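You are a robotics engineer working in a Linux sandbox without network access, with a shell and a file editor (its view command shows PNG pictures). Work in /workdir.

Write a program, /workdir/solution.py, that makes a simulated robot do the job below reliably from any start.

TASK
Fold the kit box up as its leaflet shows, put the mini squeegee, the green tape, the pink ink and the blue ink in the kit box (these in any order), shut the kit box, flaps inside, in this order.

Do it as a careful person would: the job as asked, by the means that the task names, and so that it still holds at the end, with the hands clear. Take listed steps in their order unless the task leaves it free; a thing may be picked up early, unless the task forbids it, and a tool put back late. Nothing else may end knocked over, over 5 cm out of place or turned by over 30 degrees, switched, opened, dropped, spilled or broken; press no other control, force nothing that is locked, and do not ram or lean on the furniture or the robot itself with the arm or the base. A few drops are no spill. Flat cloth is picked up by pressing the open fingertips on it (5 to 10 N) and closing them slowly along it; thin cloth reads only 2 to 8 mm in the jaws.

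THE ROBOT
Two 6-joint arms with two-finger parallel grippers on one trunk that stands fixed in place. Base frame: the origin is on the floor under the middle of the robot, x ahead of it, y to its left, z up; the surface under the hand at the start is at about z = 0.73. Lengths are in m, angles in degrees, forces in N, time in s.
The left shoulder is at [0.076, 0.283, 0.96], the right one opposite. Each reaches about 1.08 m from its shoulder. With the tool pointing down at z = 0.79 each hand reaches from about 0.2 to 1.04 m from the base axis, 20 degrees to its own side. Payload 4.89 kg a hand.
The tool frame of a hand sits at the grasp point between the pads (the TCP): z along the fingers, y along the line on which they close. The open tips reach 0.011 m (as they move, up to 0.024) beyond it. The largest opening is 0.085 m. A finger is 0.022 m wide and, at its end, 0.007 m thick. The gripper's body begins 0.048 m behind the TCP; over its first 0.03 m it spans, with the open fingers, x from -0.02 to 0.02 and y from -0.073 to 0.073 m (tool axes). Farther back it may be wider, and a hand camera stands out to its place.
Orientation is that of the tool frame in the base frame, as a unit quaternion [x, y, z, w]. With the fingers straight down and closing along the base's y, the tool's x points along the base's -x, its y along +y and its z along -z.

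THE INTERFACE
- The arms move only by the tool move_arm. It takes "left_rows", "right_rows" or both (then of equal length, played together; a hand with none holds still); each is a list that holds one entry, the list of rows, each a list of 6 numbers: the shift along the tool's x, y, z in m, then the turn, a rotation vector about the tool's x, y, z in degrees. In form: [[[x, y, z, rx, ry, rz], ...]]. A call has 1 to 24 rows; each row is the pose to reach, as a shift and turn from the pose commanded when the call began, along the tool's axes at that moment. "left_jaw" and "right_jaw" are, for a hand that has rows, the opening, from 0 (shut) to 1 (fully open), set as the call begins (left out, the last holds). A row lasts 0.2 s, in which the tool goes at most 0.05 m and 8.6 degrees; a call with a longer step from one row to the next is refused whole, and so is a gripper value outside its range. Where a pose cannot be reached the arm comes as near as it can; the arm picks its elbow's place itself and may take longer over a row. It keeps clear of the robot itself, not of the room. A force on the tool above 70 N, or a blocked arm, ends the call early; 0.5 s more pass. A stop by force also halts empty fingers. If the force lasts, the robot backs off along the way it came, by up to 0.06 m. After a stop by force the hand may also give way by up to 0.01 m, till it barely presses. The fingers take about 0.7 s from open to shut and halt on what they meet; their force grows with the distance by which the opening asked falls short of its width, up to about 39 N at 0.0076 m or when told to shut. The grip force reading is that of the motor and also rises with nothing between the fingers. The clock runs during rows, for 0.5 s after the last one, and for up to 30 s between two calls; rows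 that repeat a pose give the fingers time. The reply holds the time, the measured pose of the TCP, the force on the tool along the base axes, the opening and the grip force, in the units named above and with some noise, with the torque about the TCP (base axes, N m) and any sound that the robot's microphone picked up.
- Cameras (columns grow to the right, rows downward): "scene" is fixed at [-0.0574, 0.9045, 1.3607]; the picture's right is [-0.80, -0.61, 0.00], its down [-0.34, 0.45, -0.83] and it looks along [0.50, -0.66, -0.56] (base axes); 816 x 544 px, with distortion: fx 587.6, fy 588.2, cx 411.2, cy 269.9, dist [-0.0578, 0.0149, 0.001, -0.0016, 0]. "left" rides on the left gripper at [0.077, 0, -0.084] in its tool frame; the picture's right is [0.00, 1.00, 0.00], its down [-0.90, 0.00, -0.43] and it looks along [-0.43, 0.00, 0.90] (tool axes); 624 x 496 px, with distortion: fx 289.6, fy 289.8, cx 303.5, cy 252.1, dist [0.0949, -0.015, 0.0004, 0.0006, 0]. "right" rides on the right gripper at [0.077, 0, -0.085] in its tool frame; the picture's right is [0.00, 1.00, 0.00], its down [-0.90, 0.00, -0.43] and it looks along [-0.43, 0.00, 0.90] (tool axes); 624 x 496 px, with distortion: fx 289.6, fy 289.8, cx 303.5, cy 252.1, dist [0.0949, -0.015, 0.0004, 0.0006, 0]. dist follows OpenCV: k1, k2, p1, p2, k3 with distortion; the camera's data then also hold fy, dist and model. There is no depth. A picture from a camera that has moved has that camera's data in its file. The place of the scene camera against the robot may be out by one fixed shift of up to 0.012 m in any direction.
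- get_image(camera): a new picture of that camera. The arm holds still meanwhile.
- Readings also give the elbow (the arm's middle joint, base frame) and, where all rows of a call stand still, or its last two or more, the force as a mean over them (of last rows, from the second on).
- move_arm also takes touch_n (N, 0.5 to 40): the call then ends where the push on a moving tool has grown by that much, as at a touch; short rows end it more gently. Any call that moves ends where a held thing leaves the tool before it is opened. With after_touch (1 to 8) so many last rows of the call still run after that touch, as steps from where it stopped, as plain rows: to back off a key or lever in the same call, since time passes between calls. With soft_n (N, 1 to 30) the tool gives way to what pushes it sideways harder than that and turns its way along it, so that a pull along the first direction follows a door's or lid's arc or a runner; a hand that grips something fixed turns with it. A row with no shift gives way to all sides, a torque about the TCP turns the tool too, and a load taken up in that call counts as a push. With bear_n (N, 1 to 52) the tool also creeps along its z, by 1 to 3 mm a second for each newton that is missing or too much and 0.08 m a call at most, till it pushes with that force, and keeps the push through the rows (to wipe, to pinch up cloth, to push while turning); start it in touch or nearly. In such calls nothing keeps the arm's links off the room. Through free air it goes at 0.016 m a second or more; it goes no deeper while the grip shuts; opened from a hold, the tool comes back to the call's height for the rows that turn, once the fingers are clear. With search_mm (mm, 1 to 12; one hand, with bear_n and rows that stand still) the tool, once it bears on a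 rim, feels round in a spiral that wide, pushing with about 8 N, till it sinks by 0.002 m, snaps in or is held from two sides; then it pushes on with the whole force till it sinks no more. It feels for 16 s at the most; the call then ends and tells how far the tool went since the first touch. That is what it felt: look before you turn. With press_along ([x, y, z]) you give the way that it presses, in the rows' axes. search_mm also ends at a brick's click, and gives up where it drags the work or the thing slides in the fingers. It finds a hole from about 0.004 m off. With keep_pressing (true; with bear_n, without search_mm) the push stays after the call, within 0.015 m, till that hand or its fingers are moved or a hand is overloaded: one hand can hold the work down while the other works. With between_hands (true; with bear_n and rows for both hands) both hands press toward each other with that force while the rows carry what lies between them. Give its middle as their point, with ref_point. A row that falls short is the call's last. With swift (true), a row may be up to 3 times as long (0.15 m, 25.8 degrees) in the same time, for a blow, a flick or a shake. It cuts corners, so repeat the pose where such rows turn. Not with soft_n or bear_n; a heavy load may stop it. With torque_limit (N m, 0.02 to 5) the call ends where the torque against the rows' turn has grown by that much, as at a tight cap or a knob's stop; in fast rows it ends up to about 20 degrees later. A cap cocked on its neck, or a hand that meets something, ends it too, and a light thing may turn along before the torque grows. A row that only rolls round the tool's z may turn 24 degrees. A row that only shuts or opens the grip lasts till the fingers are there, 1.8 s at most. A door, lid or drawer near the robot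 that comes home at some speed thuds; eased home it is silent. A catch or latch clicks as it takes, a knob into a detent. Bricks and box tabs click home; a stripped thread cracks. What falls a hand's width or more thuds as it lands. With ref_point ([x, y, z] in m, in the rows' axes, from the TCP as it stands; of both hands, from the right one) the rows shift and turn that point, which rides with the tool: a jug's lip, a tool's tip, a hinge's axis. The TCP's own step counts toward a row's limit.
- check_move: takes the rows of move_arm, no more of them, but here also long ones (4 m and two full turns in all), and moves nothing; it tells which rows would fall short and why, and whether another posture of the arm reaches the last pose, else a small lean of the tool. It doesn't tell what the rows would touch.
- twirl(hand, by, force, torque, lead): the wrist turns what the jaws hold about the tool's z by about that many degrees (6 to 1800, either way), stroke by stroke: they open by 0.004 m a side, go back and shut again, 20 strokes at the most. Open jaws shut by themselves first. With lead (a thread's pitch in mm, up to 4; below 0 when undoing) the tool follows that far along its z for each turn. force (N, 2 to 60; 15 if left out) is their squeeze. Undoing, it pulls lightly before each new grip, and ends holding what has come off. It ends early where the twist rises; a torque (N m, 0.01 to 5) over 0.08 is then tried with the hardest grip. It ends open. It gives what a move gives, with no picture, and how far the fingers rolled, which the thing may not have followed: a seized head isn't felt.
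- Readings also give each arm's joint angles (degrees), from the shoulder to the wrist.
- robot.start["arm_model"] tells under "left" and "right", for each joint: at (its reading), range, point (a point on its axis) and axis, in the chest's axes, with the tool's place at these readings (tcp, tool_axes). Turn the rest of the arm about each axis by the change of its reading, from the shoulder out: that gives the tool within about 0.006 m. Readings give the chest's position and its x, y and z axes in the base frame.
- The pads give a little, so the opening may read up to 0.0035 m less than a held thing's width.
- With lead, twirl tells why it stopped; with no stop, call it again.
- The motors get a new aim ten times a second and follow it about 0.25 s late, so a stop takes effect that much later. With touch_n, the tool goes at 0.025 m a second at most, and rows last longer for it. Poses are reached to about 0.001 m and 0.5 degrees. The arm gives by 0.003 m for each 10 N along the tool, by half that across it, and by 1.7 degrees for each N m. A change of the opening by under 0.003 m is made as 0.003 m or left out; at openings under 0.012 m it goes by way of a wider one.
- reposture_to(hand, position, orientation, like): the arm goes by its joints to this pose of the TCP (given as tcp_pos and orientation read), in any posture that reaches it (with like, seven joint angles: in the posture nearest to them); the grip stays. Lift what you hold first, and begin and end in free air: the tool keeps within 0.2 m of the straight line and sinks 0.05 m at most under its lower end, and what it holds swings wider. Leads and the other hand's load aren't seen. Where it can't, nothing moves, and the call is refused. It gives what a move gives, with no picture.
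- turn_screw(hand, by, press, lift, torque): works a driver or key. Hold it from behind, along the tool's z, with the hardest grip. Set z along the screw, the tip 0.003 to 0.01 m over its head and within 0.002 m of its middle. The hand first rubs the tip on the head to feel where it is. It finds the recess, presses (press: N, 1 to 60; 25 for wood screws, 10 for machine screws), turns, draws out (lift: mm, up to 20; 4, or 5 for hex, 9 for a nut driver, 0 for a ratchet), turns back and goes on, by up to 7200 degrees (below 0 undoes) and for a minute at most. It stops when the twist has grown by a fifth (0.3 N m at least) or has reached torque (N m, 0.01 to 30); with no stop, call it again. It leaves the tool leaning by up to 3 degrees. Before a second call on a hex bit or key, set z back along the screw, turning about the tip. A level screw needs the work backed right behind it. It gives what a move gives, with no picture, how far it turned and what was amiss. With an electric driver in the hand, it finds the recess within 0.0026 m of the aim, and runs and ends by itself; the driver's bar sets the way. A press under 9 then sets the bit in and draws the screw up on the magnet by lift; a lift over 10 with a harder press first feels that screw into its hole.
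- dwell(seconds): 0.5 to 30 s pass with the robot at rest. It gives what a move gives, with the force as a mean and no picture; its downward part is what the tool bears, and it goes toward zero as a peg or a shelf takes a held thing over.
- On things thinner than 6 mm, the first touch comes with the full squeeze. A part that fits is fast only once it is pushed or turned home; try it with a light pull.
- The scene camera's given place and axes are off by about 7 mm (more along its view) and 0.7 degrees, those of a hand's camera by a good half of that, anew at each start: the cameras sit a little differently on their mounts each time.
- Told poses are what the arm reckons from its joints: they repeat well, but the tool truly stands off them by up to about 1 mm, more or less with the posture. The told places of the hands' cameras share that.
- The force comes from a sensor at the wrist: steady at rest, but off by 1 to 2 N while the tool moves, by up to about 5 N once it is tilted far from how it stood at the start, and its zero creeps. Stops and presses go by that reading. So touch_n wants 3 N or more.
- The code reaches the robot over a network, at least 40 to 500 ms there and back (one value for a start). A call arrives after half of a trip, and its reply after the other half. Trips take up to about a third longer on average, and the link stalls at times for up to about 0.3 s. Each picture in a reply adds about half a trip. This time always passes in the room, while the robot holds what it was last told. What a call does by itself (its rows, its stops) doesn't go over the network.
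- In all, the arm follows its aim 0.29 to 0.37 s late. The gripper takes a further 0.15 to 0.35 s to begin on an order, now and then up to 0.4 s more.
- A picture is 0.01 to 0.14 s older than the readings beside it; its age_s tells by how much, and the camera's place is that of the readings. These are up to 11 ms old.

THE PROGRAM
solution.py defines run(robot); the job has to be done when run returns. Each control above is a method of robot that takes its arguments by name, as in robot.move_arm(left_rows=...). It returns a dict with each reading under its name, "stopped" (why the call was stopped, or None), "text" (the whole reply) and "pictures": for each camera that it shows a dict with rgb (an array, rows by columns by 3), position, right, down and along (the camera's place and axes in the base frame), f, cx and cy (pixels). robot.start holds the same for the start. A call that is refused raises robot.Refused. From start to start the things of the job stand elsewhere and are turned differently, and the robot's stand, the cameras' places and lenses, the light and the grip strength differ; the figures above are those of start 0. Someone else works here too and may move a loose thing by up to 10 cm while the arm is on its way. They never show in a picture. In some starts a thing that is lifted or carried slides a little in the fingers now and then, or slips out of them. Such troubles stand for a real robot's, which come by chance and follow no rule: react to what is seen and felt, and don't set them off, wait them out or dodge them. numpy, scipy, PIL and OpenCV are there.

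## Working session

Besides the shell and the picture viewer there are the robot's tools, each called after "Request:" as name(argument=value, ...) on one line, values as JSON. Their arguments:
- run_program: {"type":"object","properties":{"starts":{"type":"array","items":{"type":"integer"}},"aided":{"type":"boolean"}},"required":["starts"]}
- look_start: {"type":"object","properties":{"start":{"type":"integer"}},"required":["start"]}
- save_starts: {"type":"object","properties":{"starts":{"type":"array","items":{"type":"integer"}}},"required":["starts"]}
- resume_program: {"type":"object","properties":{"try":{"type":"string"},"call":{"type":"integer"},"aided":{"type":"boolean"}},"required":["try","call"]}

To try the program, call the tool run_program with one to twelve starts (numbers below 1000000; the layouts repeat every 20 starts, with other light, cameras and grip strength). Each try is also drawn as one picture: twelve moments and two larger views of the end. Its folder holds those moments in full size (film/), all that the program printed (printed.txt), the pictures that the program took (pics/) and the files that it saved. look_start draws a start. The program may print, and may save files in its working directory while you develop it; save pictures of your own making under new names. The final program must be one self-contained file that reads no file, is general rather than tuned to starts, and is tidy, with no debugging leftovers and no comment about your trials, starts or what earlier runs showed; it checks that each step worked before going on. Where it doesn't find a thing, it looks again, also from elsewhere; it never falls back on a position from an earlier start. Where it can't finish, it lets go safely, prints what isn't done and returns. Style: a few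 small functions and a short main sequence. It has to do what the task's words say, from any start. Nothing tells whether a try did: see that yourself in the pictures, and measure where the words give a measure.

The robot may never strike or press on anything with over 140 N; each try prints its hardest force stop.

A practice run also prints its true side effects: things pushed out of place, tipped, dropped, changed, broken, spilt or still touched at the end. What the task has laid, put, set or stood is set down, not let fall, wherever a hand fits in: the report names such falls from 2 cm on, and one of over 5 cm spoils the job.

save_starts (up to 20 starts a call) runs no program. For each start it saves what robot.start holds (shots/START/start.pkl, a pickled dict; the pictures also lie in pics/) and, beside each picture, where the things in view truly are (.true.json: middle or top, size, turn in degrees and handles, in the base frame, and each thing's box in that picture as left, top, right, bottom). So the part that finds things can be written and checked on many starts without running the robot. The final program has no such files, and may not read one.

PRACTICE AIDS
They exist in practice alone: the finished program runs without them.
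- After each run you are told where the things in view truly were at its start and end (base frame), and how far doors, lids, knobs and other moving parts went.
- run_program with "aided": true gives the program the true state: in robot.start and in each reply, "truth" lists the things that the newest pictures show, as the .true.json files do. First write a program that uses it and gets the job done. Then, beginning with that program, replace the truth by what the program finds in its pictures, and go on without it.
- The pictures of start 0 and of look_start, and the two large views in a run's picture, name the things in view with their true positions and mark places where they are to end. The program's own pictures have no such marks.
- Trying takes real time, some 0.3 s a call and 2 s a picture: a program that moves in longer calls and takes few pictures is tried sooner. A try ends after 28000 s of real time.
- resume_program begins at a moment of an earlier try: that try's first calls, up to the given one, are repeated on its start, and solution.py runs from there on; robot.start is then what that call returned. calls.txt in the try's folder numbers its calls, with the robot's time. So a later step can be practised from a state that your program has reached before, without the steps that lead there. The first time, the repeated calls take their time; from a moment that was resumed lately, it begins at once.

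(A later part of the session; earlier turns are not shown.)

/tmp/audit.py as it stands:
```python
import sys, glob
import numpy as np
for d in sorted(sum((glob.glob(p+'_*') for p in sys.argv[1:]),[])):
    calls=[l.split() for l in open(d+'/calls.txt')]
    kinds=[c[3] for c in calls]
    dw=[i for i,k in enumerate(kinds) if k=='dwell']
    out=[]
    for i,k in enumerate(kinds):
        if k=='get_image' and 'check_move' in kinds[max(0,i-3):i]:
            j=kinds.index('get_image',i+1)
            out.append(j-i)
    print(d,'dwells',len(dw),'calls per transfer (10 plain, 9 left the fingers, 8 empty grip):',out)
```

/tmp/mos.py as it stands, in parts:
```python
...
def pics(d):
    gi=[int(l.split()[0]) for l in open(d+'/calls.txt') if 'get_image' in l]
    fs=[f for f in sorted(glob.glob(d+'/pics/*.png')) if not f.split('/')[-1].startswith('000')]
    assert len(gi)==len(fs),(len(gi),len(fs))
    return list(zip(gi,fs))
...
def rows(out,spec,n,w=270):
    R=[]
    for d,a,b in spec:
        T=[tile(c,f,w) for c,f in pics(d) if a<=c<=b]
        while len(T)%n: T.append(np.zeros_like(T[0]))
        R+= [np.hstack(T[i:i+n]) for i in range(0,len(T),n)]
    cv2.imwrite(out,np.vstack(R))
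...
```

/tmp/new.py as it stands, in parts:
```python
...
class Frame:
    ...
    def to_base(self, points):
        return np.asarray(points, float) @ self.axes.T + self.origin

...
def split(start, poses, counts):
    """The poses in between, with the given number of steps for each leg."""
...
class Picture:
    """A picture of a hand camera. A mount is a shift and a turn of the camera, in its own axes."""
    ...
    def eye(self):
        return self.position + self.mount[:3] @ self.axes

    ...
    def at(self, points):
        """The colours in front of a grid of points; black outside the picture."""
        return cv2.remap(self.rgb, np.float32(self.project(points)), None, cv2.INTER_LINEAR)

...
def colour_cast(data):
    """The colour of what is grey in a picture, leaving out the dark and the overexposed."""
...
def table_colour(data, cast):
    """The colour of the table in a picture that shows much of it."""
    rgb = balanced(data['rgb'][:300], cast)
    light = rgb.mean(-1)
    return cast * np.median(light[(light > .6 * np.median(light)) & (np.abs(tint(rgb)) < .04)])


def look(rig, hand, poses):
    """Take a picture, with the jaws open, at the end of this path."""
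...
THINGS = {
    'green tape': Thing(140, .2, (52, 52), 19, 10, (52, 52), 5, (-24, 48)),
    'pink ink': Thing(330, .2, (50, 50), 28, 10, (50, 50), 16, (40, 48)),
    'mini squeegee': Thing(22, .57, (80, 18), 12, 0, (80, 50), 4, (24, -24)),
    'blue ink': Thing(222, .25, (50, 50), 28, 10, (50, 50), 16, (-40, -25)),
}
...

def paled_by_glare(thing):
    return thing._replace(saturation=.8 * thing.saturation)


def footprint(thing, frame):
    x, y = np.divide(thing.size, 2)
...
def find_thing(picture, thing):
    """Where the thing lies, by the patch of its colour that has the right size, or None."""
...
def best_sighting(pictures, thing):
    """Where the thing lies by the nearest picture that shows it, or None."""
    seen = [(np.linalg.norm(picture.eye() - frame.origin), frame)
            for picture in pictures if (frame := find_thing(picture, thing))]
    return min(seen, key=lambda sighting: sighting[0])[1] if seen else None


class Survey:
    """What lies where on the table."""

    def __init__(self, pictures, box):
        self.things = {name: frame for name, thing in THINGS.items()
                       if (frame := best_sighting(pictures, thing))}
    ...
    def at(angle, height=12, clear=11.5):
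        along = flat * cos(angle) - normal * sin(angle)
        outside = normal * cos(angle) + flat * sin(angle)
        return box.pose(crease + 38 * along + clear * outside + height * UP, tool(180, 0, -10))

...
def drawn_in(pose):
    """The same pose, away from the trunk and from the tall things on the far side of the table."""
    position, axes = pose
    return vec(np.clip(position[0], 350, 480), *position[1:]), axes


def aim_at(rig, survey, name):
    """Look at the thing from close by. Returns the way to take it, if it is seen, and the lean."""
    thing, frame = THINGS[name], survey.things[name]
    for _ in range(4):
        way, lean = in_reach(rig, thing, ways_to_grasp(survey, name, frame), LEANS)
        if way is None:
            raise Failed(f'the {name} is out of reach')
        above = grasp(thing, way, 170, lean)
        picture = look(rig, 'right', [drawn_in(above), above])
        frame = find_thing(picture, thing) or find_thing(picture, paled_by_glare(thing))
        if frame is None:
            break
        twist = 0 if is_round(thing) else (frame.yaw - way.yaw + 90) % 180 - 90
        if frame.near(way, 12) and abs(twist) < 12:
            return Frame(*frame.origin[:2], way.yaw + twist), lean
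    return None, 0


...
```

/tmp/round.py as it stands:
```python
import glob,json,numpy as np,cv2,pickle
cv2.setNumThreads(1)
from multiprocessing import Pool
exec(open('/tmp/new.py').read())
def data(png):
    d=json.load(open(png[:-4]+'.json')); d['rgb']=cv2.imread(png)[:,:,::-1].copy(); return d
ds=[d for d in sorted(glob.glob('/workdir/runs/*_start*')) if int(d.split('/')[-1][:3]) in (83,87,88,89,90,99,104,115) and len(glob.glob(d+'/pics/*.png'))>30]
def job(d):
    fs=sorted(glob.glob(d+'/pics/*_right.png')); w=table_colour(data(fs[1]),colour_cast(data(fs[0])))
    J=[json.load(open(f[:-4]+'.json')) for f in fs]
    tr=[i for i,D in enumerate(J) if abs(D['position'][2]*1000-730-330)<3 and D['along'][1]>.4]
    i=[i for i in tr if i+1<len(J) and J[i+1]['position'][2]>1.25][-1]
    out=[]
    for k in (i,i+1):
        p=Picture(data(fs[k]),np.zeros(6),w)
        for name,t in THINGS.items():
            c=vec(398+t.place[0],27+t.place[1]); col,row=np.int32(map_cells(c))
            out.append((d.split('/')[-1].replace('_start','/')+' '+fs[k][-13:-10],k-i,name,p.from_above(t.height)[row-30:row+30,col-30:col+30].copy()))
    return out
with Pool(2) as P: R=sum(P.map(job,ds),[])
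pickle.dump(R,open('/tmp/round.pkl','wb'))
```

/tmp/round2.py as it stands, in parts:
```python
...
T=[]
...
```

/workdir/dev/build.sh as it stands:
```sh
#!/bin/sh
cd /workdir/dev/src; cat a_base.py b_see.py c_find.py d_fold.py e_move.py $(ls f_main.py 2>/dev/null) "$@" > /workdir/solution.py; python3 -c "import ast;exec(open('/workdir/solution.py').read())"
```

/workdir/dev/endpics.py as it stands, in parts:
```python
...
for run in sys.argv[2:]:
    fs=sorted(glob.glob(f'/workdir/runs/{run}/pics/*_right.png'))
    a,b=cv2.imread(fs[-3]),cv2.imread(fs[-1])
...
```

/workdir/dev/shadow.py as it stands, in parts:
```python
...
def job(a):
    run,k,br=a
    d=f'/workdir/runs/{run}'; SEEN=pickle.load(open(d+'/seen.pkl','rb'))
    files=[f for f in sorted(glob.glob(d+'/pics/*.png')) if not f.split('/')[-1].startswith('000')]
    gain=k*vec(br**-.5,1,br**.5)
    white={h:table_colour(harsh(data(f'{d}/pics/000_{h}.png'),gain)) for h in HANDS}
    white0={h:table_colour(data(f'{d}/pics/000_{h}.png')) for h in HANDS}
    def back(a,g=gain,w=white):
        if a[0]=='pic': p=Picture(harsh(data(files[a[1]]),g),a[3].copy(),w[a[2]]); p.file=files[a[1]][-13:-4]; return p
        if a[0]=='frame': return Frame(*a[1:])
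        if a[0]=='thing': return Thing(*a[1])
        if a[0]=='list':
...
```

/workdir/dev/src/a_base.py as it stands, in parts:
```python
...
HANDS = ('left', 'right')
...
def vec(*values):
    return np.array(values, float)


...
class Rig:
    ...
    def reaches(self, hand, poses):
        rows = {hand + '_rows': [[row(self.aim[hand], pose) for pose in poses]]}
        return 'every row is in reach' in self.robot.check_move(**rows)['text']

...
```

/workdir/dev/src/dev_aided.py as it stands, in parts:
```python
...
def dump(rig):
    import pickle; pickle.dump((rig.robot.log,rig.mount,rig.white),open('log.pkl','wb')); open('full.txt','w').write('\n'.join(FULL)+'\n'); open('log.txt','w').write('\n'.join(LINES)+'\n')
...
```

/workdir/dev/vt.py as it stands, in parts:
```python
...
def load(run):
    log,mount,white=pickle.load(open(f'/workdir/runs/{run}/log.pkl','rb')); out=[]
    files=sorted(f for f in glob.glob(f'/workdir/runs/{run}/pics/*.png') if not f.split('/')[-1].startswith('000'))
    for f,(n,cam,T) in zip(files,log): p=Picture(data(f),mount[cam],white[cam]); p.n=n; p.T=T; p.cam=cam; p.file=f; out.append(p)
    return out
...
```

View /tmp/h.png

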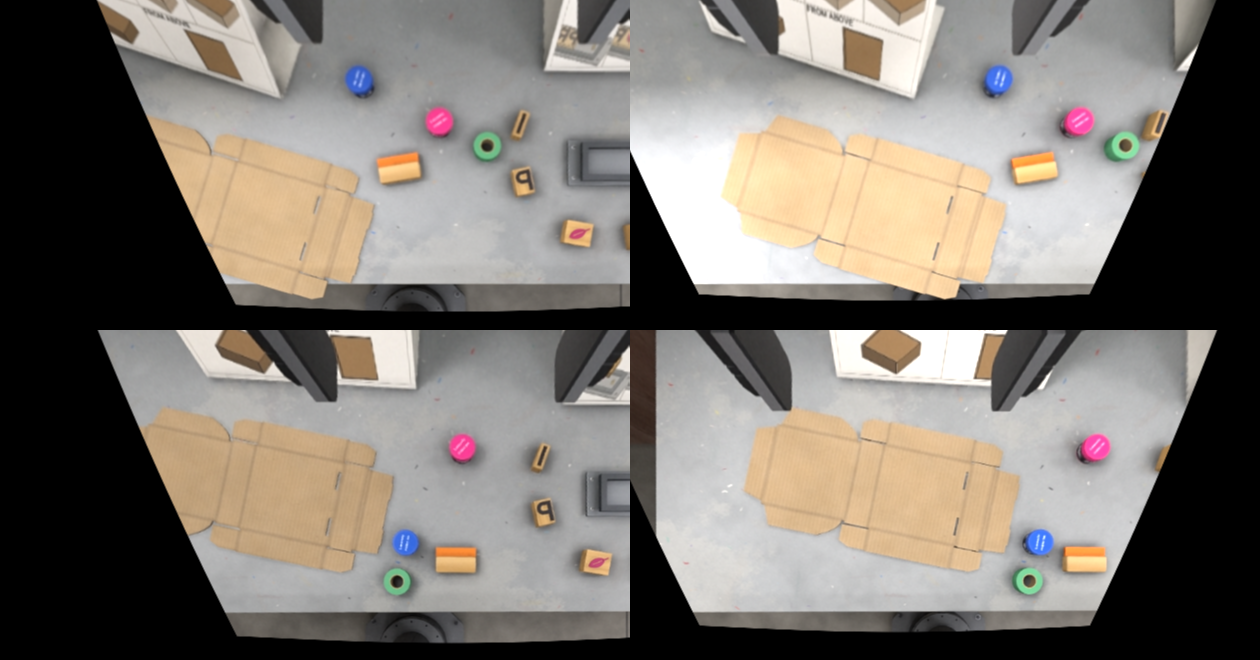

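```bash
cd /workdir/dev; sed -i 's/in (83,87,/in (87,/' /tmp/round.py; python3 /tmp/round.py && python3 /tmp/round2.py
```

```text
multiprocessing.pool.RemoteTraceback: 
"""
Traceback (most recent call last):
  File "/tmp/round.py", line 12, in job
    i=[i for i in tr if i+1<len(J) and J[i+1]['position'][2]>1.25][-1]
      ~~~~~~~~~~~~~~~~~~~~~~~~~~~~~~~~~~~~~~~~~~~~~~~~~~~~~~~~~~~~^^^^
IndexError: list index out of range
"""

The above exception was the direct cause of the following exception:

Traceback (most recent call last):
  File "/tmp/round.py", line 20, in <module>
    with Pool(2) as P: R=sum(P.map(job,ds),[])
                             ~~~~~^^^^^^^^
IndexError: list index out of range
```

View /tmp/h.png

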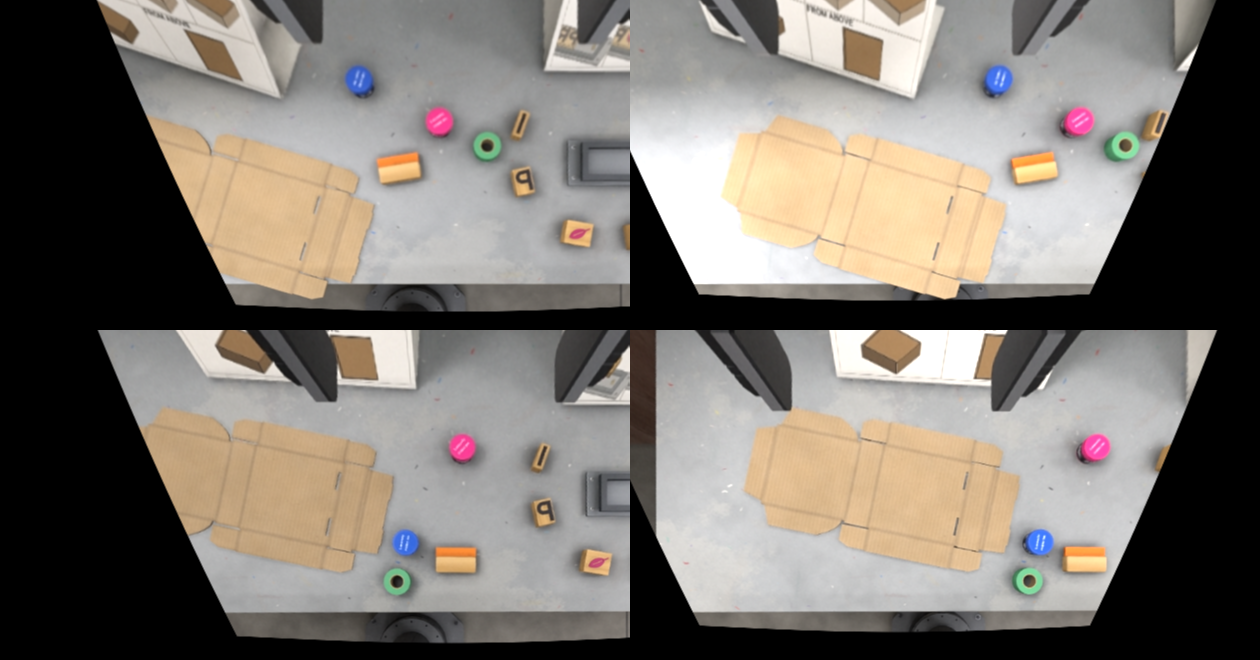

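```bash
cd /workdir/dev; rm /tmp/h.png; sed -i "s/-330)<3 and D\['along'\]\[1\]>.4\]/-330)<8 and D['along'][1]>.38]/; s/^    i=\[i for i in tr if i+1<len(J) and J\[i+1\]\['position'\]\[2\]>1.25\]\[-1\]/    i=[i for i in tr if i+1<len(J) and J[i+1]['position'][2]>1.25]\n    if not i: print('skip',d); return []\n    i=i[-1]/" /tmp/round.py; python3 /tmp/round.py 2>&1 | tail -8 && python3 /tmp/round2.py
```

```text
green tape tray 48 [-12.  -2.   2.   4.   4.] over 1
green tape survey 48 [-14.  -2.   2.   2.   4.] over 1
pink ink tray 48 [-10.    4.2   6.    8.   10. ] over 0
pink ink survey 48 [ 6.   6.   8.6 11.4 13. ] over 1
mini squeegee tray 48 [-42.   -2.    2.    2.7   6. ] over 4
mini squeegee survey 48 [-56.   -2.    2.    4.    4.7] over 3
blue ink tray 48 [-10.    0.    2.    2.    2.9] over 0
blue ink survey 48 [-12.    0.    2.    2.9   4. ] over 1
```

View /tmp/h.png

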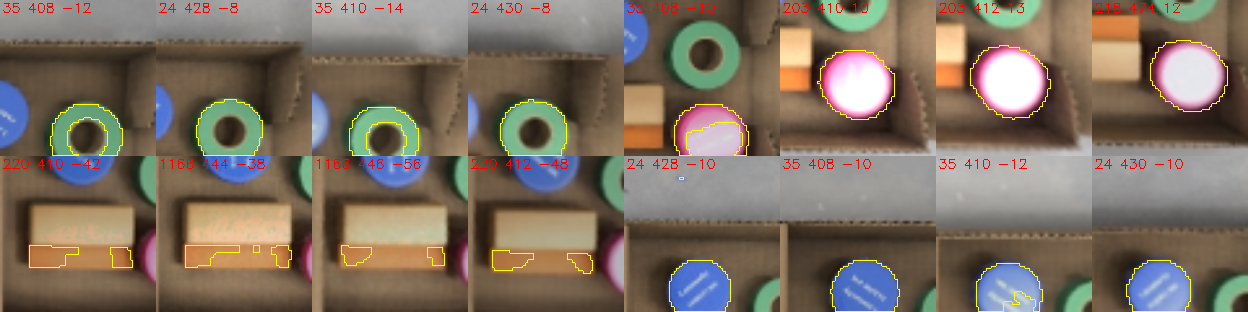

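```bash
cd /workdir/dev; python3 - <<'E'
def sub(f,a,b):
    s=open(f).read(); assert s.count(a)==1,(f,a,s.count(a)); open(f,'w').write(s.replace(a,b))
sub('src/c_find.py','''def paled_by_glare(thing):
    return thing._replace(saturation=.8 * thing.saturation)


''','')
sub('src/c_find.py','''    """Where the thing lies by the nearest picture that shows it, or None."""
    seen = [(np.linalg.norm(picture.eye() - frame.origin), frame)
            for picture in pictures if (frame := find_thing(picture, thing))]
    return min(seen, key=lambda sighting: sighting[0])[1] if seen else None''','''    """Where the thing lies by the nearest picture that shows it, or None.

    Glare pales a colour and blur spreads it, so other limits of saturation are tried as well.
    """
    for share in (1, .9, .8, 1.5):
        sought = thing._replace(saturation=share * thing.saturation)
        seen = [(np.linalg.norm(picture.eye() - frame.origin), frame)
                for picture in pictures if (frame := find_thing(picture, sought))]
        if seen:
            return min(seen, key=lambda sighting: sighting[0])[1]
    return None''')
sub('src/e_move.py','''        picture = look(rig, 'right', [drawn_in(above), above])
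        frame = find_thing(picture, thing) or find_thing(picture, paled_by_glare(thing))
''','''        frame = best_sighting([look(rig, 'right', [drawn_in(above), above])], thing)
''')
E
./build.sh; cp ../solution.py /tmp/new.py; cat > /tmp/fp.py <<'E'
import glob,json,numpy as np,cv2,pickle,functools
cv2.setNumThreads(1)
from multiprocessing import Pool
exec(open('/tmp/new.py').read())
def data(png):
    d=json.load(open(png[:-4]+'.json')); d['rgb']=cv2.imread(png)[:,:,::-1].copy(); return d
ds=[d for d in sorted(glob.glob('/workdir/runs/*_start*')) if int(d.split('/')[-1][:3]) in (88,89,90,99,104,115) and len(glob.glob(d+'/pics/*.png'))>30]
def job(d):
    fs=sorted(glob.glob(d+'/pics/*_right.png')); w=table_colour(data(fs[1]),colour_cast(data(fs[0])))
    nominal={n:[] for n in THINGS}; out=[]
    for f in fs[1:]:
        D=data(f); z=D['position'][2]*1000-730
        kind='survey' if z>440 else 'tray' if abs(z-330)<8 and D['along'][1]>.38 else 'aim' if 270<z<305 else None
        if not kind: continue
        p=Picture(D,np.zeros(6),w); p.from_above=functools.cache(p.from_above)
        for name,t in THINGS.items():
            a=find_thing(p,t)
            if a: nominal[name].append(a.origin[:2]); continue
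            a=best_sighting([p],t)
            if a:
                pts=np.array([[(x,y,t.height) for x in np.arange(-65,65,1.)] for y in np.arange(-65,65,1.)])
                out.append([d.split('/')[-1].replace('_start','/')+' '+f[-13:-10],kind,name,a.origin[:2],np.uint8(np.clip(p.at(a.to_base(pts))[...,::-1]*150,0,255))])
    for o in out: o.append(min([np.linalg.norm(o[3]-q) for q in nominal[o[2]]]+[999]))
    return out
with Pool(2) as P: R=sum(P.map(job,ds),[])
pickle.dump(R,open('/tmp/fp.pkl','wb'))
from collections import Counter
print(Counter((r[1],r[2],bool(r[5]<10)) for r in R))
F=sorted([r for r in R if r[5]>=10],key=lambda r:-r[5])[:30]; T=[]
for r in F:
    im=r[4].copy(); cv2.putText(im,r[0][4:],(2,12),0,.45,(0,0,255),1); cv2.putText(im,r[1][:3]+' '+r[2][:4]+' %.0f'%r[5],(2,124),0,.45,(0,0,255),1); T.append(im)
while not T or len(T)%10: T.append(np.zeros((130,130,3),np.uint8))
cv2.imwrite('/tmp/h.png',np.vstack([np.hstack(T[i:i+10]) for i in range(0,len(T),10)]))
E
rm /tmp/h.png; time python3 /tmp/fp.py
```

```text
Counter({('survey', 'green tape', True): 147, ('survey', 'pink ink', True): 47, ('aim', 'green tape', True): 26, ('aim', 'mini squeegee', True): 19, ('survey', 'mini squeegee', True): 13, ('aim', 'pink ink', True): 9, ('tray', 'mini squeegee', True): 8, ('aim', 'mini squeegee', False): 4, ('aim', 'blue ink', True): 4, ('aim', 'green tape', False): 1})
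real	2m26.445s
user	4m24.893s
sys	0m12.395s
```

View /tmp/h.png

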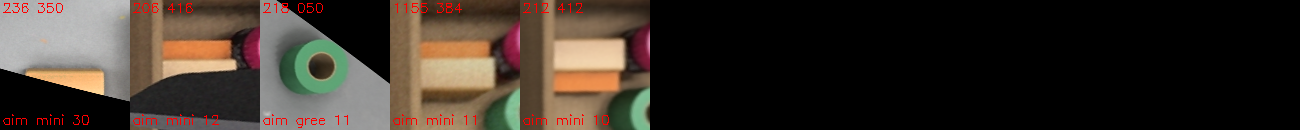

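```bash
cd /workdir/dev; python3 - <<'E'
import pickle
T={}
for s,t in ((1002,(166,1.38)),(1005,(175,.82)),(1011,(176,1.1)),(1018,(80,.75))):
    S=pickle.load(open(f'/workdir/shots/{s}/start.pkl','rb')); T[round(S['right_tcp_pos'][0],2),round(S['right_tcp_pos'][1],2)]=t
print(T)
open('src/dev_harsh.py','w').write('''

# ================= dev overlay: harsher cameras
TARGET=%r
class Harsh:
    def __init__(s,robot):
        s.r=robot; s.start=dict(robot.start); s.start['pictures']=dict(robot.start['pictures']); s.g={}
        p=s.start['right_tcp_pos']; mean,br=TARGET[min(TARGET,key=lambda k:abs(k[0]-p[0])+abs(k[1]-p[1]))]
        for h in HANDS:
            D=s.start['pictures'][h]; w=colour_cast(D); k=br/(w[2]/w[0]); g=vec(k**-.5,1,k**.5)
            for _ in range(8): g=g*(mean+14*(h=='left'))/np.clip(D['rgb']*g,0,255).mean()
            s.g[h]=g; s.start['pictures'][h]=s.spoil(D,h)
        print('harsh',mean,br,{h:g.round(2).tolist() for h,g in s.g.items()})
    def spoil(s,D,h):
        D=dict(D); D['rgb']=np.uint8(np.clip(D['rgb']*s.g[h]+.5,0,255)); return D
    def get_image(s,camera):
        r=dict(s.r.get_image(camera=camera)); r['pictures']={camera:s.spoil(r['pictures'][camera],camera)}; return r
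    def __getattr__(s,n): return getattr(s.r,n)
_run=run
def run(robot): _run(Harsh(robot))
'''%T)
E
./build.sh dev_harsh.py && echo built
```

```text
{(0.65, -0.43): (166, 1.38), (0.61, -0.28): (175, 0.82), (0.6, -0.15): (176, 1.1), (0.64, -0.07): (80, 0.75)}
built
```

Request:
run_program(starts=[1002,1005,1011,1018])

```text
start 1002: the program ran to its end; ended at 825 s after 403 calls; force stops 0; side effects: none; picture: runs/116_start1002/film.png
truly, at the start (base frame, m): kit box middle [0.511, 0.112, 0.731], turned -7.0 degrees; mini squeegee middle [0.566, -0.23, 0.739], turned -43.0 degrees; kit box inside top [0.511, 0.114, 0.733], turned -7.0 degrees; green tape middle [0.467, -0.24, 0.739], turned -103.0 degrees; pink ink middle [0.553, -0.32, 0.744], turned -2.0 degrees; blue ink middle [0.384, -0.219, 0.744], turned -11.0 degrees; letter i block middle [0.605, -0.45, 0.742], turned -110.0 degrees; letter p block middle [0.495, -0.455, 0.742], turned -78.0 degrees; box leaflet middle [0.827, 0.087, 0.863], turned -77.0 degrees; kit box right side middle [0.621, 0.099, 0.731], turned to 0.0 degrees (shut 90.0, open 0.0); kit box right back ear middle [0.635, 0.213, 0.731], turned to 0.0 degrees (shut 90.0, open 0.0); kit box back wall middle [0.525, 0.227, 0.731], turned to -0.0 degrees (shut 90.0, open 0.0); kit box right front ear middle [0.606, -0.018, 0.731], turned to -0.0 degrees (shut 90.0, open 0.0); kit box front wall middle [0.496, -0.002, 0.731], turned to -0.0 degrees (shut 90.0, open 0.0); kit box right lid wing middle [0.639, 0.328, 0.731], turned to 0.0 degrees (shut 90.0, open 0.0); kit box wall top middle [0.493, -0.03, 0.731], turned to -0.0 degrees (shut 90.0, open 0.0)
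truly, at the end (base frame, m): kit box middle [0.397, 0.026, 0.731], turned 0.0 degrees; mini squeegee middle [0.419, 0.001, 0.742], turned -91.0 degrees; kit box inside top [0.397, 0.028, 0.733], turned 0.0 degrees; kit box lid middle [0.397, 0.033, 0.777], turned to 93.9 degrees (shut 90.0, open 0.0); kit box wall top middle [0.396, -0.063, 0.78], turned to 84.7 degrees (shut 90.0, open 0.0); kit box left lid wing middle [0.316, 0.03, 0.759], turned to 94.6 degrees (shut 90.0, open 0.0); kit box back wall middle [0.397, 0.118, 0.756], turned to 87.5 degrees (shut 90.0, open 0.0); kit box left side middle [0.311, 0.026, 0.756], turned to 91.2 degrees (shut 90.0, open 0.0); kit box right lid wing middle [0.479, 0.03, 0.759], turned to 90.3 degrees (shut 90.0, open 0.0); kit box left back ear middle [0.338, 0.114, 0.755], turned to 90.2 degrees (shut 90.0, open 0.0); kit box lid flap middle [0.396, -0.055, 0.756], turned to 85.2 degrees (shut 90.0, open 0.0); kit box right side middle [0.483, 0.026, 0.756], turned to 91.2 degrees (shut 90.0, open 0.0); kit box inner wall middle [0.396, -0.059, 0.756], turned to 95.0 degrees (shut 90.0, open 0.0); kit box right back ear middle [0.456, 0.114, 0.755], turned to 90.4 degrees (shut 90.0, open 0.0); kit box front wall middle [0.396, -0.066, 0.756], turned to 89.5 degrees (shut 90.0, open 0.0); kit box left front ear middle [0.34, -0.062, 0.755], turned to 89.6 degrees (shut 90.0, open 0.0)
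truly, parts that move: kit box right side turns from 90 (shut) to 0 (open) degrees: 0 at the start, 0 to 141.7 on the way, 91.2 at the end; kit box right back ear turns from 90 (shut) to 0 (open) degrees: 0 at the start, -14.9 to 164.3 on the way, 90.4 at the end; kit box back wall turns from 90 (shut) to 0 (open) degrees: -0 at the start, -1.8 to 87.5 on the way, 87.5 at the end; kit box right front ear turns from 90 (shut) to 0 (open) degrees: -0 at the start, -15 to 156.7 on the way, 89.6 at the end; kit box front wall turns from 90 (shut) to 0 (open) degrees: -0 at the start, -0.1 to 91.3 on the way, 89.5 at the end; kit box right lid wing turns from 90 (shut) to 0 (open) degrees: 0 at the start, 0 to 159.8 on the way, 90.3 at the end; kit box wall top turns from 90 (shut) to 0 (open) degrees: -0 at the start, -0 to 90.8 on the way, 84.7 at the end; kit box lid flap turns from 90 (shut) to 0 (open) degrees: 0 at the start, 0 to 106.9 on the way, 85.2 at the end
harsh 166 1.38 {'left': [1.16, 1.36, 1.59], 'right': [1.32, 1.56, 1.84]}
The kit box is folded, packed and shut.

start 1005: the program ran to its end; ended at 882 s after 379 calls; force stops 0; side effects: none; picture: runs/116_start1005/film.png
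truly, at the start (base frame, m): kit box middle [0.399, 0.189, 0.731], turned 13.0 degrees; mini squeegee middle [0.629, -0.044, 0.739], turned 59.0 degrees; kit box inside top [0.398, 0.191, 0.733], turned 13.0 degrees; green tape middle [0.413, -0.08, 0.739], turned -153.0 degrees; pink ink middle [0.545, -0.213, 0.744], turned 178.0 degrees; blue ink middle [0.408, -0.182, 0.744], turned -2.0 degrees; letter i block middle [0.555, -0.3, 0.742], turned -110.0 degrees; letter p block middle [0.445, -0.305, 0.742], turned -78.0 degrees; kit box right side middle [0.507, 0.214, 0.731], turned to 0.0 degrees (shut 90.0, open 0.0); kit box right back ear middle [0.481, 0.326, 0.731], turned to 0.0 degrees (shut 90.0, open 0.0); kit box right front ear middle [0.533, 0.1, 0.731], turned to -0.0 degrees (shut 90.0, open 0.0); kit box back wall middle [0.373, 0.302, 0.731], turned to -0.0 degrees (shut 90.0, open 0.0); box leaflet middle [0.784, 0.273, 0.863], turned -103.0 degrees; kit box front wall middle [0.425, 0.076, 0.731], turned to -0.0 degrees (shut 90.0, open 0.0); kit box wall top middle [0.431, 0.05, 0.731], turned to -0.0 degrees (shut 90.0, open 0.0); type leaflet middle [0.764, -0.56, 0.863], turned -90.0 degrees
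truly, at the end (base frame, m): kit box middle [0.398, 0.027, 0.731], turned 0.0 degrees; mini squeegee middle [0.422, 0.003, 0.742], turned 90.0 degrees; kit box inside top [0.398, 0.029, 0.733], turned 0.0 degrees; green tape middle [0.374, 0.073, 0.742], turned -123.0 degrees; pink ink middle [0.437, 0.075, 0.747], turned -107.0 degrees; blue ink middle [0.357, 0.002, 0.747], turned 27.0 degrees; kit box lid middle [0.398, 0.034, 0.777], turned to 94.3 degrees (shut 90.0, open 0.0); kit box wall top middle [0.398, -0.061, 0.78], turned to 84.6 degrees (shut 90.0, open 0.0); kit box left lid wing middle [0.317, 0.033, 0.758], turned to 92.9 degrees (shut 90.0, open 0.0); kit box back wall middle [0.399, 0.12, 0.756], turned to 87.5 degrees (shut 90.0, open 0.0); kit box left side middle [0.312, 0.028, 0.756], turned to 90.8 degrees (shut 90.0, open 0.0); kit box left back ear middle [0.34, 0.116, 0.755], turned to 89.5 degrees (shut 90.0, open 0.0); kit box right lid wing middle [0.48, 0.031, 0.758], turned to 90.2 degrees (shut 90.0, open 0.0); kit box right back ear middle [0.459, 0.115, 0.755], turned to 89.4 degrees (shut 90.0, open 0.0); kit box right side middle [0.485, 0.027, 0.756], turned to 90.1 degrees (shut 90.0, open 0.0); kit box inner wall middle [0.398, -0.057, 0.756], turned to 94.9 degrees (shut 90.0, open 0.0)
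truly, parts that move: kit box right side turns from 90 (shut) to 0 (open) degrees: 0 at the start, 0 to 140.8 on the way, 90.1 at the end; kit box right back ear turns from 90 (shut) to 0 (open) degrees: 0 at the start, -13 to 162 on the way, 89.4 at the end; kit box right front ear turns from 90 (shut) to 0 (open) degrees: -0 at the start, -13 to 158.7 on the way, 89.6 at the end; kit box back wall turns from 90 (shut) to 0 (open) degrees: -0 at the start, -1.8 to 87.5 on the way, 87.5 at the end; kit box front wall turns from 90 (shut) to 0 (open) degrees: -0 at the start, -0.1 to 91.4 on the way, 89.4 at the end; kit box wall top turns from 90 (shut) to 0 (open) degrees: -0 at the start, -0.1 to 90.6 on the way, 84.6 at the end; kit box right lid wing turns from 90 (shut) to 0 (open) degrees: 0 at the start, 0 to 158.8 on the way, 90.2 at the end; kit box lid flap turns from 90 (shut) to 0 (open) degrees: 0 at the start, -0.1 to 106.6 on the way, 85 at the end
harsh 175 0.82 {'left': [1.64, 1.48, 1.34], 'right': [1.86, 1.62, 1.42]}
The kit box is folded, packed and shut.

start 1011: the program ran to its end; ended at 822 s after 408 calls; force stops 0; side effects: none; picture: runs/116_start1011/film.png
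truly, at the start (base frame, m): kit box middle [0.406, 0.263, 0.731], turned 4.0 degrees; mini squeegee middle [0.719, -0.035, 0.739], turned 51.0 degrees; kit box inside top [0.406, 0.264, 0.733], turned 4.0 degrees; green tape middle [0.631, -0.198, 0.739], turned -104.0 degrees; pink ink middle [0.58, 0.028, 0.744], turned 151.0 degrees; blue ink middle [0.483, -0.091, 0.744], turned 44.0 degrees; box leaflet middle [0.764, 0.336, 0.863], turned -93.0 degrees; kit box right side middle [0.516, 0.27, 0.731], turned to 0.0 degrees (shut 90.0, open 0.0); kit box right front ear middle [0.524, 0.153, 0.731], turned to -0.0 degrees (shut 90.0, open 0.0); kit box right back ear middle [0.509, 0.385, 0.731], turned to 0.0 degrees (shut 90.0, open 0.0); letter i block middle [0.605, -0.3, 0.742], turned -110.0 degrees; letter p block middle [0.495, -0.305, 0.742], turned -78.0 degrees; kit box front wall middle [0.413, 0.147, 0.731], turned to -0.0 degrees (shut 90.0, open 0.0); kit box wall top middle [0.415, 0.12, 0.731], turned to -0.0 degrees (shut 90.0, open 0.0); kit box inner wall middle [0.417, 0.093, 0.731], turned to 0.0 degrees (shut 90.0, open 0.0); kit box back wall middle [0.399, 0.378, 0.731], turned to -0.0 degrees (shut 90.0, open 0.0)
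truly, at the end (base frame, m): kit box middle [0.398, 0.026, 0.731], turned 0.0 degrees; kit box inside top [0.398, 0.028, 0.733], turned 0.0 degrees; green tape middle [0.374, 0.072, 0.742], turned -74.0 degrees; pink ink middle [0.435, 0.074, 0.747], turned -164.0 degrees; blue ink middle [0.357, 0.0, 0.747], turned 74.0 degrees; kit box lid middle [0.398, 0.033, 0.777], turned to 94.2 degrees (shut 90.0, open 0.0); kit box wall top middle [0.398, -0.062, 0.78], turned to 84.8 degrees (shut 90.0, open 0.0); kit box left lid wing middle [0.317, 0.031, 0.758], turned to 92.2 degrees (shut 90.0, open 0.0); kit box back wall middle [0.399, 0.119, 0.756], turned to 87.5 degrees (shut 90.0, open 0.0); kit box left side middle [0.312, 0.027, 0.756], turned to 91.2 degrees (shut 90.0, open 0.0); kit box right lid wing middle [0.48, 0.03, 0.758], turned to 90.6 degrees (shut 90.0, open 0.0); kit box left back ear middle [0.34, 0.115, 0.755], turned to 89.5 degrees (shut 90.0, open 0.0); kit box right side middle [0.485, 0.026, 0.756], turned to 90.0 degrees (shut 90.0, open 0.0); kit box right back ear middle [0.458, 0.114, 0.755], turned to 89.5 degrees (shut 90.0, open 0.0); kit box inner wall middle [0.398, -0.059, 0.756], turned to 95.0 degrees (shut 90.0, open 0.0); kit box lid flap middle [0.398, -0.054, 0.755], turned to 84.7 degrees (shut 90.0, open 0.0)
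truly, parts that move: kit box right side turns from 90 (shut) to 0 (open) degrees: 0 at the start, 0 to 141.8 on the way, 90 at the end; kit box right front ear turns from 90 (shut) to 0 (open) degrees: -0 at the start, -15.5 to 157.3 on the way, 89.6 at the end; kit box right back ear turns from 90 (shut) to 0 (open) degrees: 0 at the start, -15.4 to 163.2 on the way, 89.5 at the end; kit box front wall turns from 90 (shut) to 0 (open) degrees: -0 at the start, -0.1 to 90.8 on the way, 89.5 at the end; kit box wall top turns from 90 (shut) to 0 (open) degrees: -0 at the start, -0 to 91 on the way, 84.8 at the end; kit box inner wall turns from 90 (shut) to 0 (open) degrees: 0 at the start, 0 to 146.8 on the way, 95 at the end; kit box back wall turns from 90 (shut) to 0 (open) degrees: -0 at the start, -1.7 to 87.5 on the way, 87.5 at the end; kit box right lid wing turns from 90 (shut) to 0 (open) degrees: 0 at the start, 0 to 160 on the way, 90.6 at the end
harsh 176 1.1 {'left': [1.29, 1.36, 1.44], 'right': [1.48, 1.6, 1.74]}
The kit box is folded, packed and shut.

start 1018: the program ran to its end; ended at 888 s after 445 calls; force stops 0; side effects: none; picture: runs/116_start1018/film.png
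truly, at the start (base frame, m): kit box middle [0.354, 0.333, 0.731], turned -10.0 degrees; mini squeegee middle [0.413, 0.036, 0.739], turned -99.0 degrees; kit box inside top [0.354, 0.334, 0.733], turned -10.0 degrees; green tape middle [0.497, -0.111, 0.739], turned 51.0 degrees; blue ink middle [0.317, 0.065, 0.744], turned -121.0 degrees; kit box right lid wing middle [0.494, 0.541, 0.731], turned to 0.0 degrees (shut 90.0, open 0.0); kit box right back ear middle [0.483, 0.426, 0.731], turned to 0.0 degrees (shut 90.0, open 0.0); kit box lid middle [0.394, 0.555, 0.731], turned to 0.0 degrees (shut 90.0, open 0.0); kit box back wall middle [0.374, 0.447, 0.731], turned to -0.0 degrees (shut 90.0, open 0.0); letter i block middle [0.505, -0.25, 0.742], turned -110.0 degrees; kit box right side middle [0.463, 0.313, 0.731], turned to 0.0 degrees (shut 90.0, open 0.0); kit box lid flap middle [0.413, 0.66, 0.731], turned to 0.0 degrees (shut 90.0, open 0.0); box leaflet middle [0.741, 0.21, 0.863], turned -86.0 degrees; kit box left lid wing middle [0.296, 0.577, 0.731], turned to 0.0 degrees (shut 90.0, open 0.0); kit box left back ear middle [0.266, 0.466, 0.731], turned to 0.0 degrees (shut 90.0, open 0.0); kit box right front ear middle [0.441, 0.197, 0.731], turned to -0.0 degrees (shut 90.0, open 0.0)
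truly, at the end (base frame, m): kit box middle [0.399, 0.026, 0.731], turned -1.0 degrees; mini squeegee middle [0.422, 0.002, 0.742], turned -91.0 degrees; kit box inside top [0.399, 0.028, 0.733], turned -1.0 degrees; green tape middle [0.375, 0.073, 0.742], turned 69.0 degrees; pink ink middle [0.44, 0.072, 0.747], turned 134.0 degrees; blue ink middle [0.358, 0.0, 0.747], turned -91.0 degrees; kit box lid middle [0.399, 0.033, 0.777], turned to 94.3 degrees (shut 90.0, open 0.0); kit box wall top middle [0.398, -0.063, 0.78], turned to 84.2 degrees (shut 90.0, open 0.0); kit box left lid wing middle [0.318, 0.031, 0.758], turned to 94.1 degrees (shut 90.0, open 0.0); kit box back wall middle [0.399, 0.118, 0.756], turned to 87.5 degrees (shut 90.0, open 0.0); kit box left side middle [0.313, 0.027, 0.756], turned to 91.2 degrees (shut 90.0, open 0.0); kit box right lid wing middle [0.481, 0.03, 0.758], turned to 90.3 degrees (shut 90.0, open 0.0); kit box left back ear middle [0.34, 0.115, 0.755], turned to 89.5 degrees (shut 90.0, open 0.0); kit box right side middle [0.485, 0.025, 0.756], turned to 90.3 degrees (shut 90.0, open 0.0); kit box right back ear middle [0.459, 0.114, 0.755], turned to 89.4 degrees (shut 90.0, open 0.0); kit box inner wall middle [0.398, -0.059, 0.757], turned to 95.0 degrees (shut 90.0, open 0.0)
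truly, parts that move: kit box right lid wing turns from 90 (shut) to 0 (open) degrees: 0 at the start, 0 to 158.6 on the way, 90.3 at the end; kit box right back ear turns from 90 (shut) to 0 (open) degrees: 0 at the start, -13.9 to 163.5 on the way, 89.4 at the end; kit box lid turns from 90 (shut) to 0 (open) degrees: 0 at the start, -1.3 to 94.3 on the way, 94.3 at the end; kit box back wall turns from 90 (shut) to 0 (open) degrees: -0 at the start, -2 to 87.5 on the way, 87.5 at the end; kit box right side turns from 90 (shut) to 0 (open) degrees: 0 at the start, 0 to 141.2 on the way, 90.3 at the end; kit box lid flap turns from 90 (shut) to 0 (open) degrees: 0 at the start, 0 to 106.4 on the way, 85.3 at the end; kit box left lid wing turns from 90 (shut) to 0 (open) degrees: 0 at the start, 0 to 161.4 on the way, 94.1 at the end; kit box left back ear turns from 90 (shut) to 0 (open) degrees: 0 at the start, -13.1 to 162.9 on the way, 89.5 at the end
harsh 80 0.75 {'left': [0.72, 0.65, 0.59], 'right': [0.7, 0.6, 0.52]}
The kit box is folded, packed and shut.
```

```bash
cd /workdir/runs; python3 /tmp/audit.py 104 115 116 | sed 's/calls per transfer (10 plain, 9 left the fingers, 8 empty grip)//'; cd /workdir/dev; ./build.sh; cp ../solution.py final_v4.py; awk 'length>100' ../solution.py | wc -l; grep -n "overlay\|pickle\|open(" ../solution.py; python3 -m pyflakes ../solution.py 2>&1 | head; diff final_v3.py ../solution.py
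```

```text
104_start240 dwells 14 : [10, 10, 10, 10, 10]
104_start241 dwells 14 : [10, 8, 10, 10, 10, 10]
104_start242 dwells 14 : [10, 10, 10, 10]
104_start243 dwells 14 : [10, 10, 10, 10, 10, 10]
104_start244 dwells 14 : [10, 10, 10, 10, 10, 10, 10]
104_start245 dwells 14 : [10, 10, 10, 10, 10]
104_start246 dwells 14 : [10, 10, 10, 10, 10, 10]
104_start247 dwells 14 : [10, 10, 10, 10, 10, 10]
104_start248 dwells 14 : [10, 10, 10, 10, 10]
104_start249 dwells 13 : [10, 10, 10, 6, 6, 6, 3, 10, 6, 10]
115_start1066 dwells 14 : [10, 10, 10, 10, 10, 10]
115_start1155 dwells 14 : [10, 10, 10, 10, 10]
115_start1163 dwells 14 : [10, 10, 10, 10, 10, 10]
115_start1166 dwells 14 : [8, 10, 10, 10, 10, 10, 10]
115_start1197 dwells 14 : [10, 10, 10, 10, 10]
115_start249 dwells 14 : [6, 10, 10, 10, 3, 3, 3, 10, 10]
116_start1002 dwells 14 : [10, 10, 10, 10]
116_start1005 dwells 14 : [10, 6, 10, 10, 10, 10]
116_start1011 dwells 14 : [10, 10, 10, 10, 10, 10]
116_start1018 dwells 14 : [10, 10, 10, 10, 8, 10, 10, 10, 10]
0
python3.13: No module named pyflakes
140c140
<         self.box, self.laden = None, False
---
>         self.box, self.begun, self.laden = None, set(), False
236a237
> GLARE = 250                     # from this value on, a colour channel is overexposed
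264a266,276
> def balanced(rgb, white):
>     """Colours as a share of the table's. An overexposed channel is made up from the others."""
>     red, green, blue = cv2.split(np.float32(rgb) / np.float32(white))
>     over_red, over_green, over_blue = np.moveaxis(np.asarray(rgb) >= GLARE, -1, 0)
>     np.maximum(blue, red, out=blue, where=over_blue)
>     np.maximum(red, blue, out=red, where=over_red)
>     np.maximum(green, (red + blue) / 2, out=green, where=over_green)
>     np.maximum(red, 2 * green - blue, out=red, where=over_red)
>     return cv2.merge([red, green, blue])
> 
> 
273c285
<         self.rgb = np.asarray(data['rgb'], np.float32) / np.float32(white)
---
>         self.rgb = balanced(data['rgb'], white)
309,312c321,325
< def table_colour(data):
<     """The colour of the table in a picture that shows much of it."""
<     rgb = np.float32(data['rgb'][:300]).reshape(-1, 3)
<     rgb = rgb[rgb.max(1) > .6 * np.median(rgb.max(1))]
---
> def colour_cast(data):
>     """The colour of what is grey in a picture, leaving out the dark and the overexposed."""
>     rgb = np.float32(data['rgb']).reshape(-1, 3)
>     light = rgb.max(1)
>     rgb = rgb[(light > .6 * np.median(light)) & (light < GLARE)]
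314c327,334
<     return np.median(rgb[np.abs(tints - np.percentile(tints, 25)) < .03], 0)
---
>     return np.median(rgb[np.abs(tints - np.percentile(tints, 15)) < .03], 0)
> 
> 
> def table_colour(data, cast):
>     """The colour of the table in a picture that shows much of it."""
>     rgb = balanced(data['rgb'][:300], cast)
>     light = rgb.mean(-1)
>     return cast * np.median(light[(light > .6 * np.median(light)) & (np.abs(tint(rgb)) < .04)])
322c342
<         rig.white[hand] = table_colour(data)
---
>         rig.white[hand] = table_colour(data, colour_cast(rig.robot.start['pictures'][hand]))
456,459d475
< def paled_by_glare(thing):
<     return thing._replace(saturation=.8 * thing.saturation)
< 
< 
471,472c487,488
<     mask = ((np.abs((hue - thing.hue + 180) % 360 - 180) < 22) & (saturation > thing.saturation)
<             & (saturation * value > .2))
---
>     mask = ((np.abs((hue - thing.hue + 180) % 360 - 180) < 22)
>             & (saturation * np.minimum(value, 1) > thing.saturation))
488c504
<     """The whole squeegee, from its blade: the wooden handle lies on one side of it."""
---
>     """The whole squeegee, from its blade: the bright, yellowish handle lies on one side of it."""
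491c507
<         return np.minimum(brown(picture.at(blade.to_base(points))), .4).mean()
---
>         return np.maximum(picture.at(blade.to_base(points)) @ (1, 1, -1), .9).mean()
510,513c526,536
<     """Where the thing lies by the nearest picture that shows it, or None."""
<     seen = [(np.linalg.norm(picture.eye() - frame.origin), frame)
<             for picture in pictures if (frame := find_thing(picture, thing))]
<     return min(seen, key=lambda sighting: sighting[0])[1] if seen else None
---
>     """Where the thing lies by the nearest picture that shows it, or None.
> 
>     Glare pales a colour and blur spreads it, so other limits of saturation are tried as well.
>     """
>     for share in (1, .9, .8, 1.5):
>         sought = thing._replace(saturation=share * thing.saturation)
>         seen = [(np.linalg.norm(picture.eye() - frame.origin), frame)
>                 for picture in pictures if (frame := find_thing(picture, sought))]
>         if seen:
>             return min(seen, key=lambda sighting: sighting[0])[1]
>     return None
887,888c910
<         picture = look(rig, 'right', [drawn_in(above), above])
<         frame = find_thing(picture, thing) or find_thing(picture, paled_by_glare(thing))
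---
>         frame = best_sighting([look(rig, 'right', [drawn_in(above), above])], thing)
1072c1094
<     """Make each fold, again if need be, until a picture shows that it has worked."""
---
>     """Make each fold, and again if need be, until a picture shows that it has worked."""
1075c1097
<         while shows_card(picture, rig.box, start, end):
---
>         while what not in rig.begun or shows_card(picture, rig.box, start, end):
1077a1100
>             rig.begun.add(what)
```

```bash
cd /workdir/runs; cat > /tmp/six.py <<'E'
import sys; sys.path.insert(0,'/tmp'); from mos import *
spec=[]
for d in ('115_start249','116_start1005'):
    calls=[l.split() for l in open(d+'/calls.txt')]; kinds=[c[3] for c in calls]
    for i,k in enumerate(kinds):
        if k=='get_image' and 'check_move' in kinds[max(0,i-3):i] and kinds.index('get_image',i+1)-i==6:
            print(d); [print('  ',' '.join(c)[:150]) for c in calls[i-1:i+8]]
            P=[c for c,f in pics(d)]; n=P.index(int(calls[i][0])); spec.append((d,P[n-1],P[n+3]))
rows('/tmp/h.png',spec,5,270)
E
python3 /tmp/six.py
```

```text
115_start249
   297 635.1 s move_arm
   298 635.2 s get_image
   299 636.8 s move_arm
   300 638.8 s move_arm
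   301 640.5 s move_arm
   302 641.5 s move_arm
   303 643.8 s move_arm
   304 643.8 s get_image
   305 647.5 s move_arm
116_start1005
   287 684.2 s move_arm
   288 684.7 s get_image
   289 686.8 s move_arm
   290 689.0 s move_arm
   291 691.0 s move_arm
   292 692.2 s move_arm
   293 694.7 s move_arm
   294 695.2 s get_image
   295 699.3 s move_arm
```

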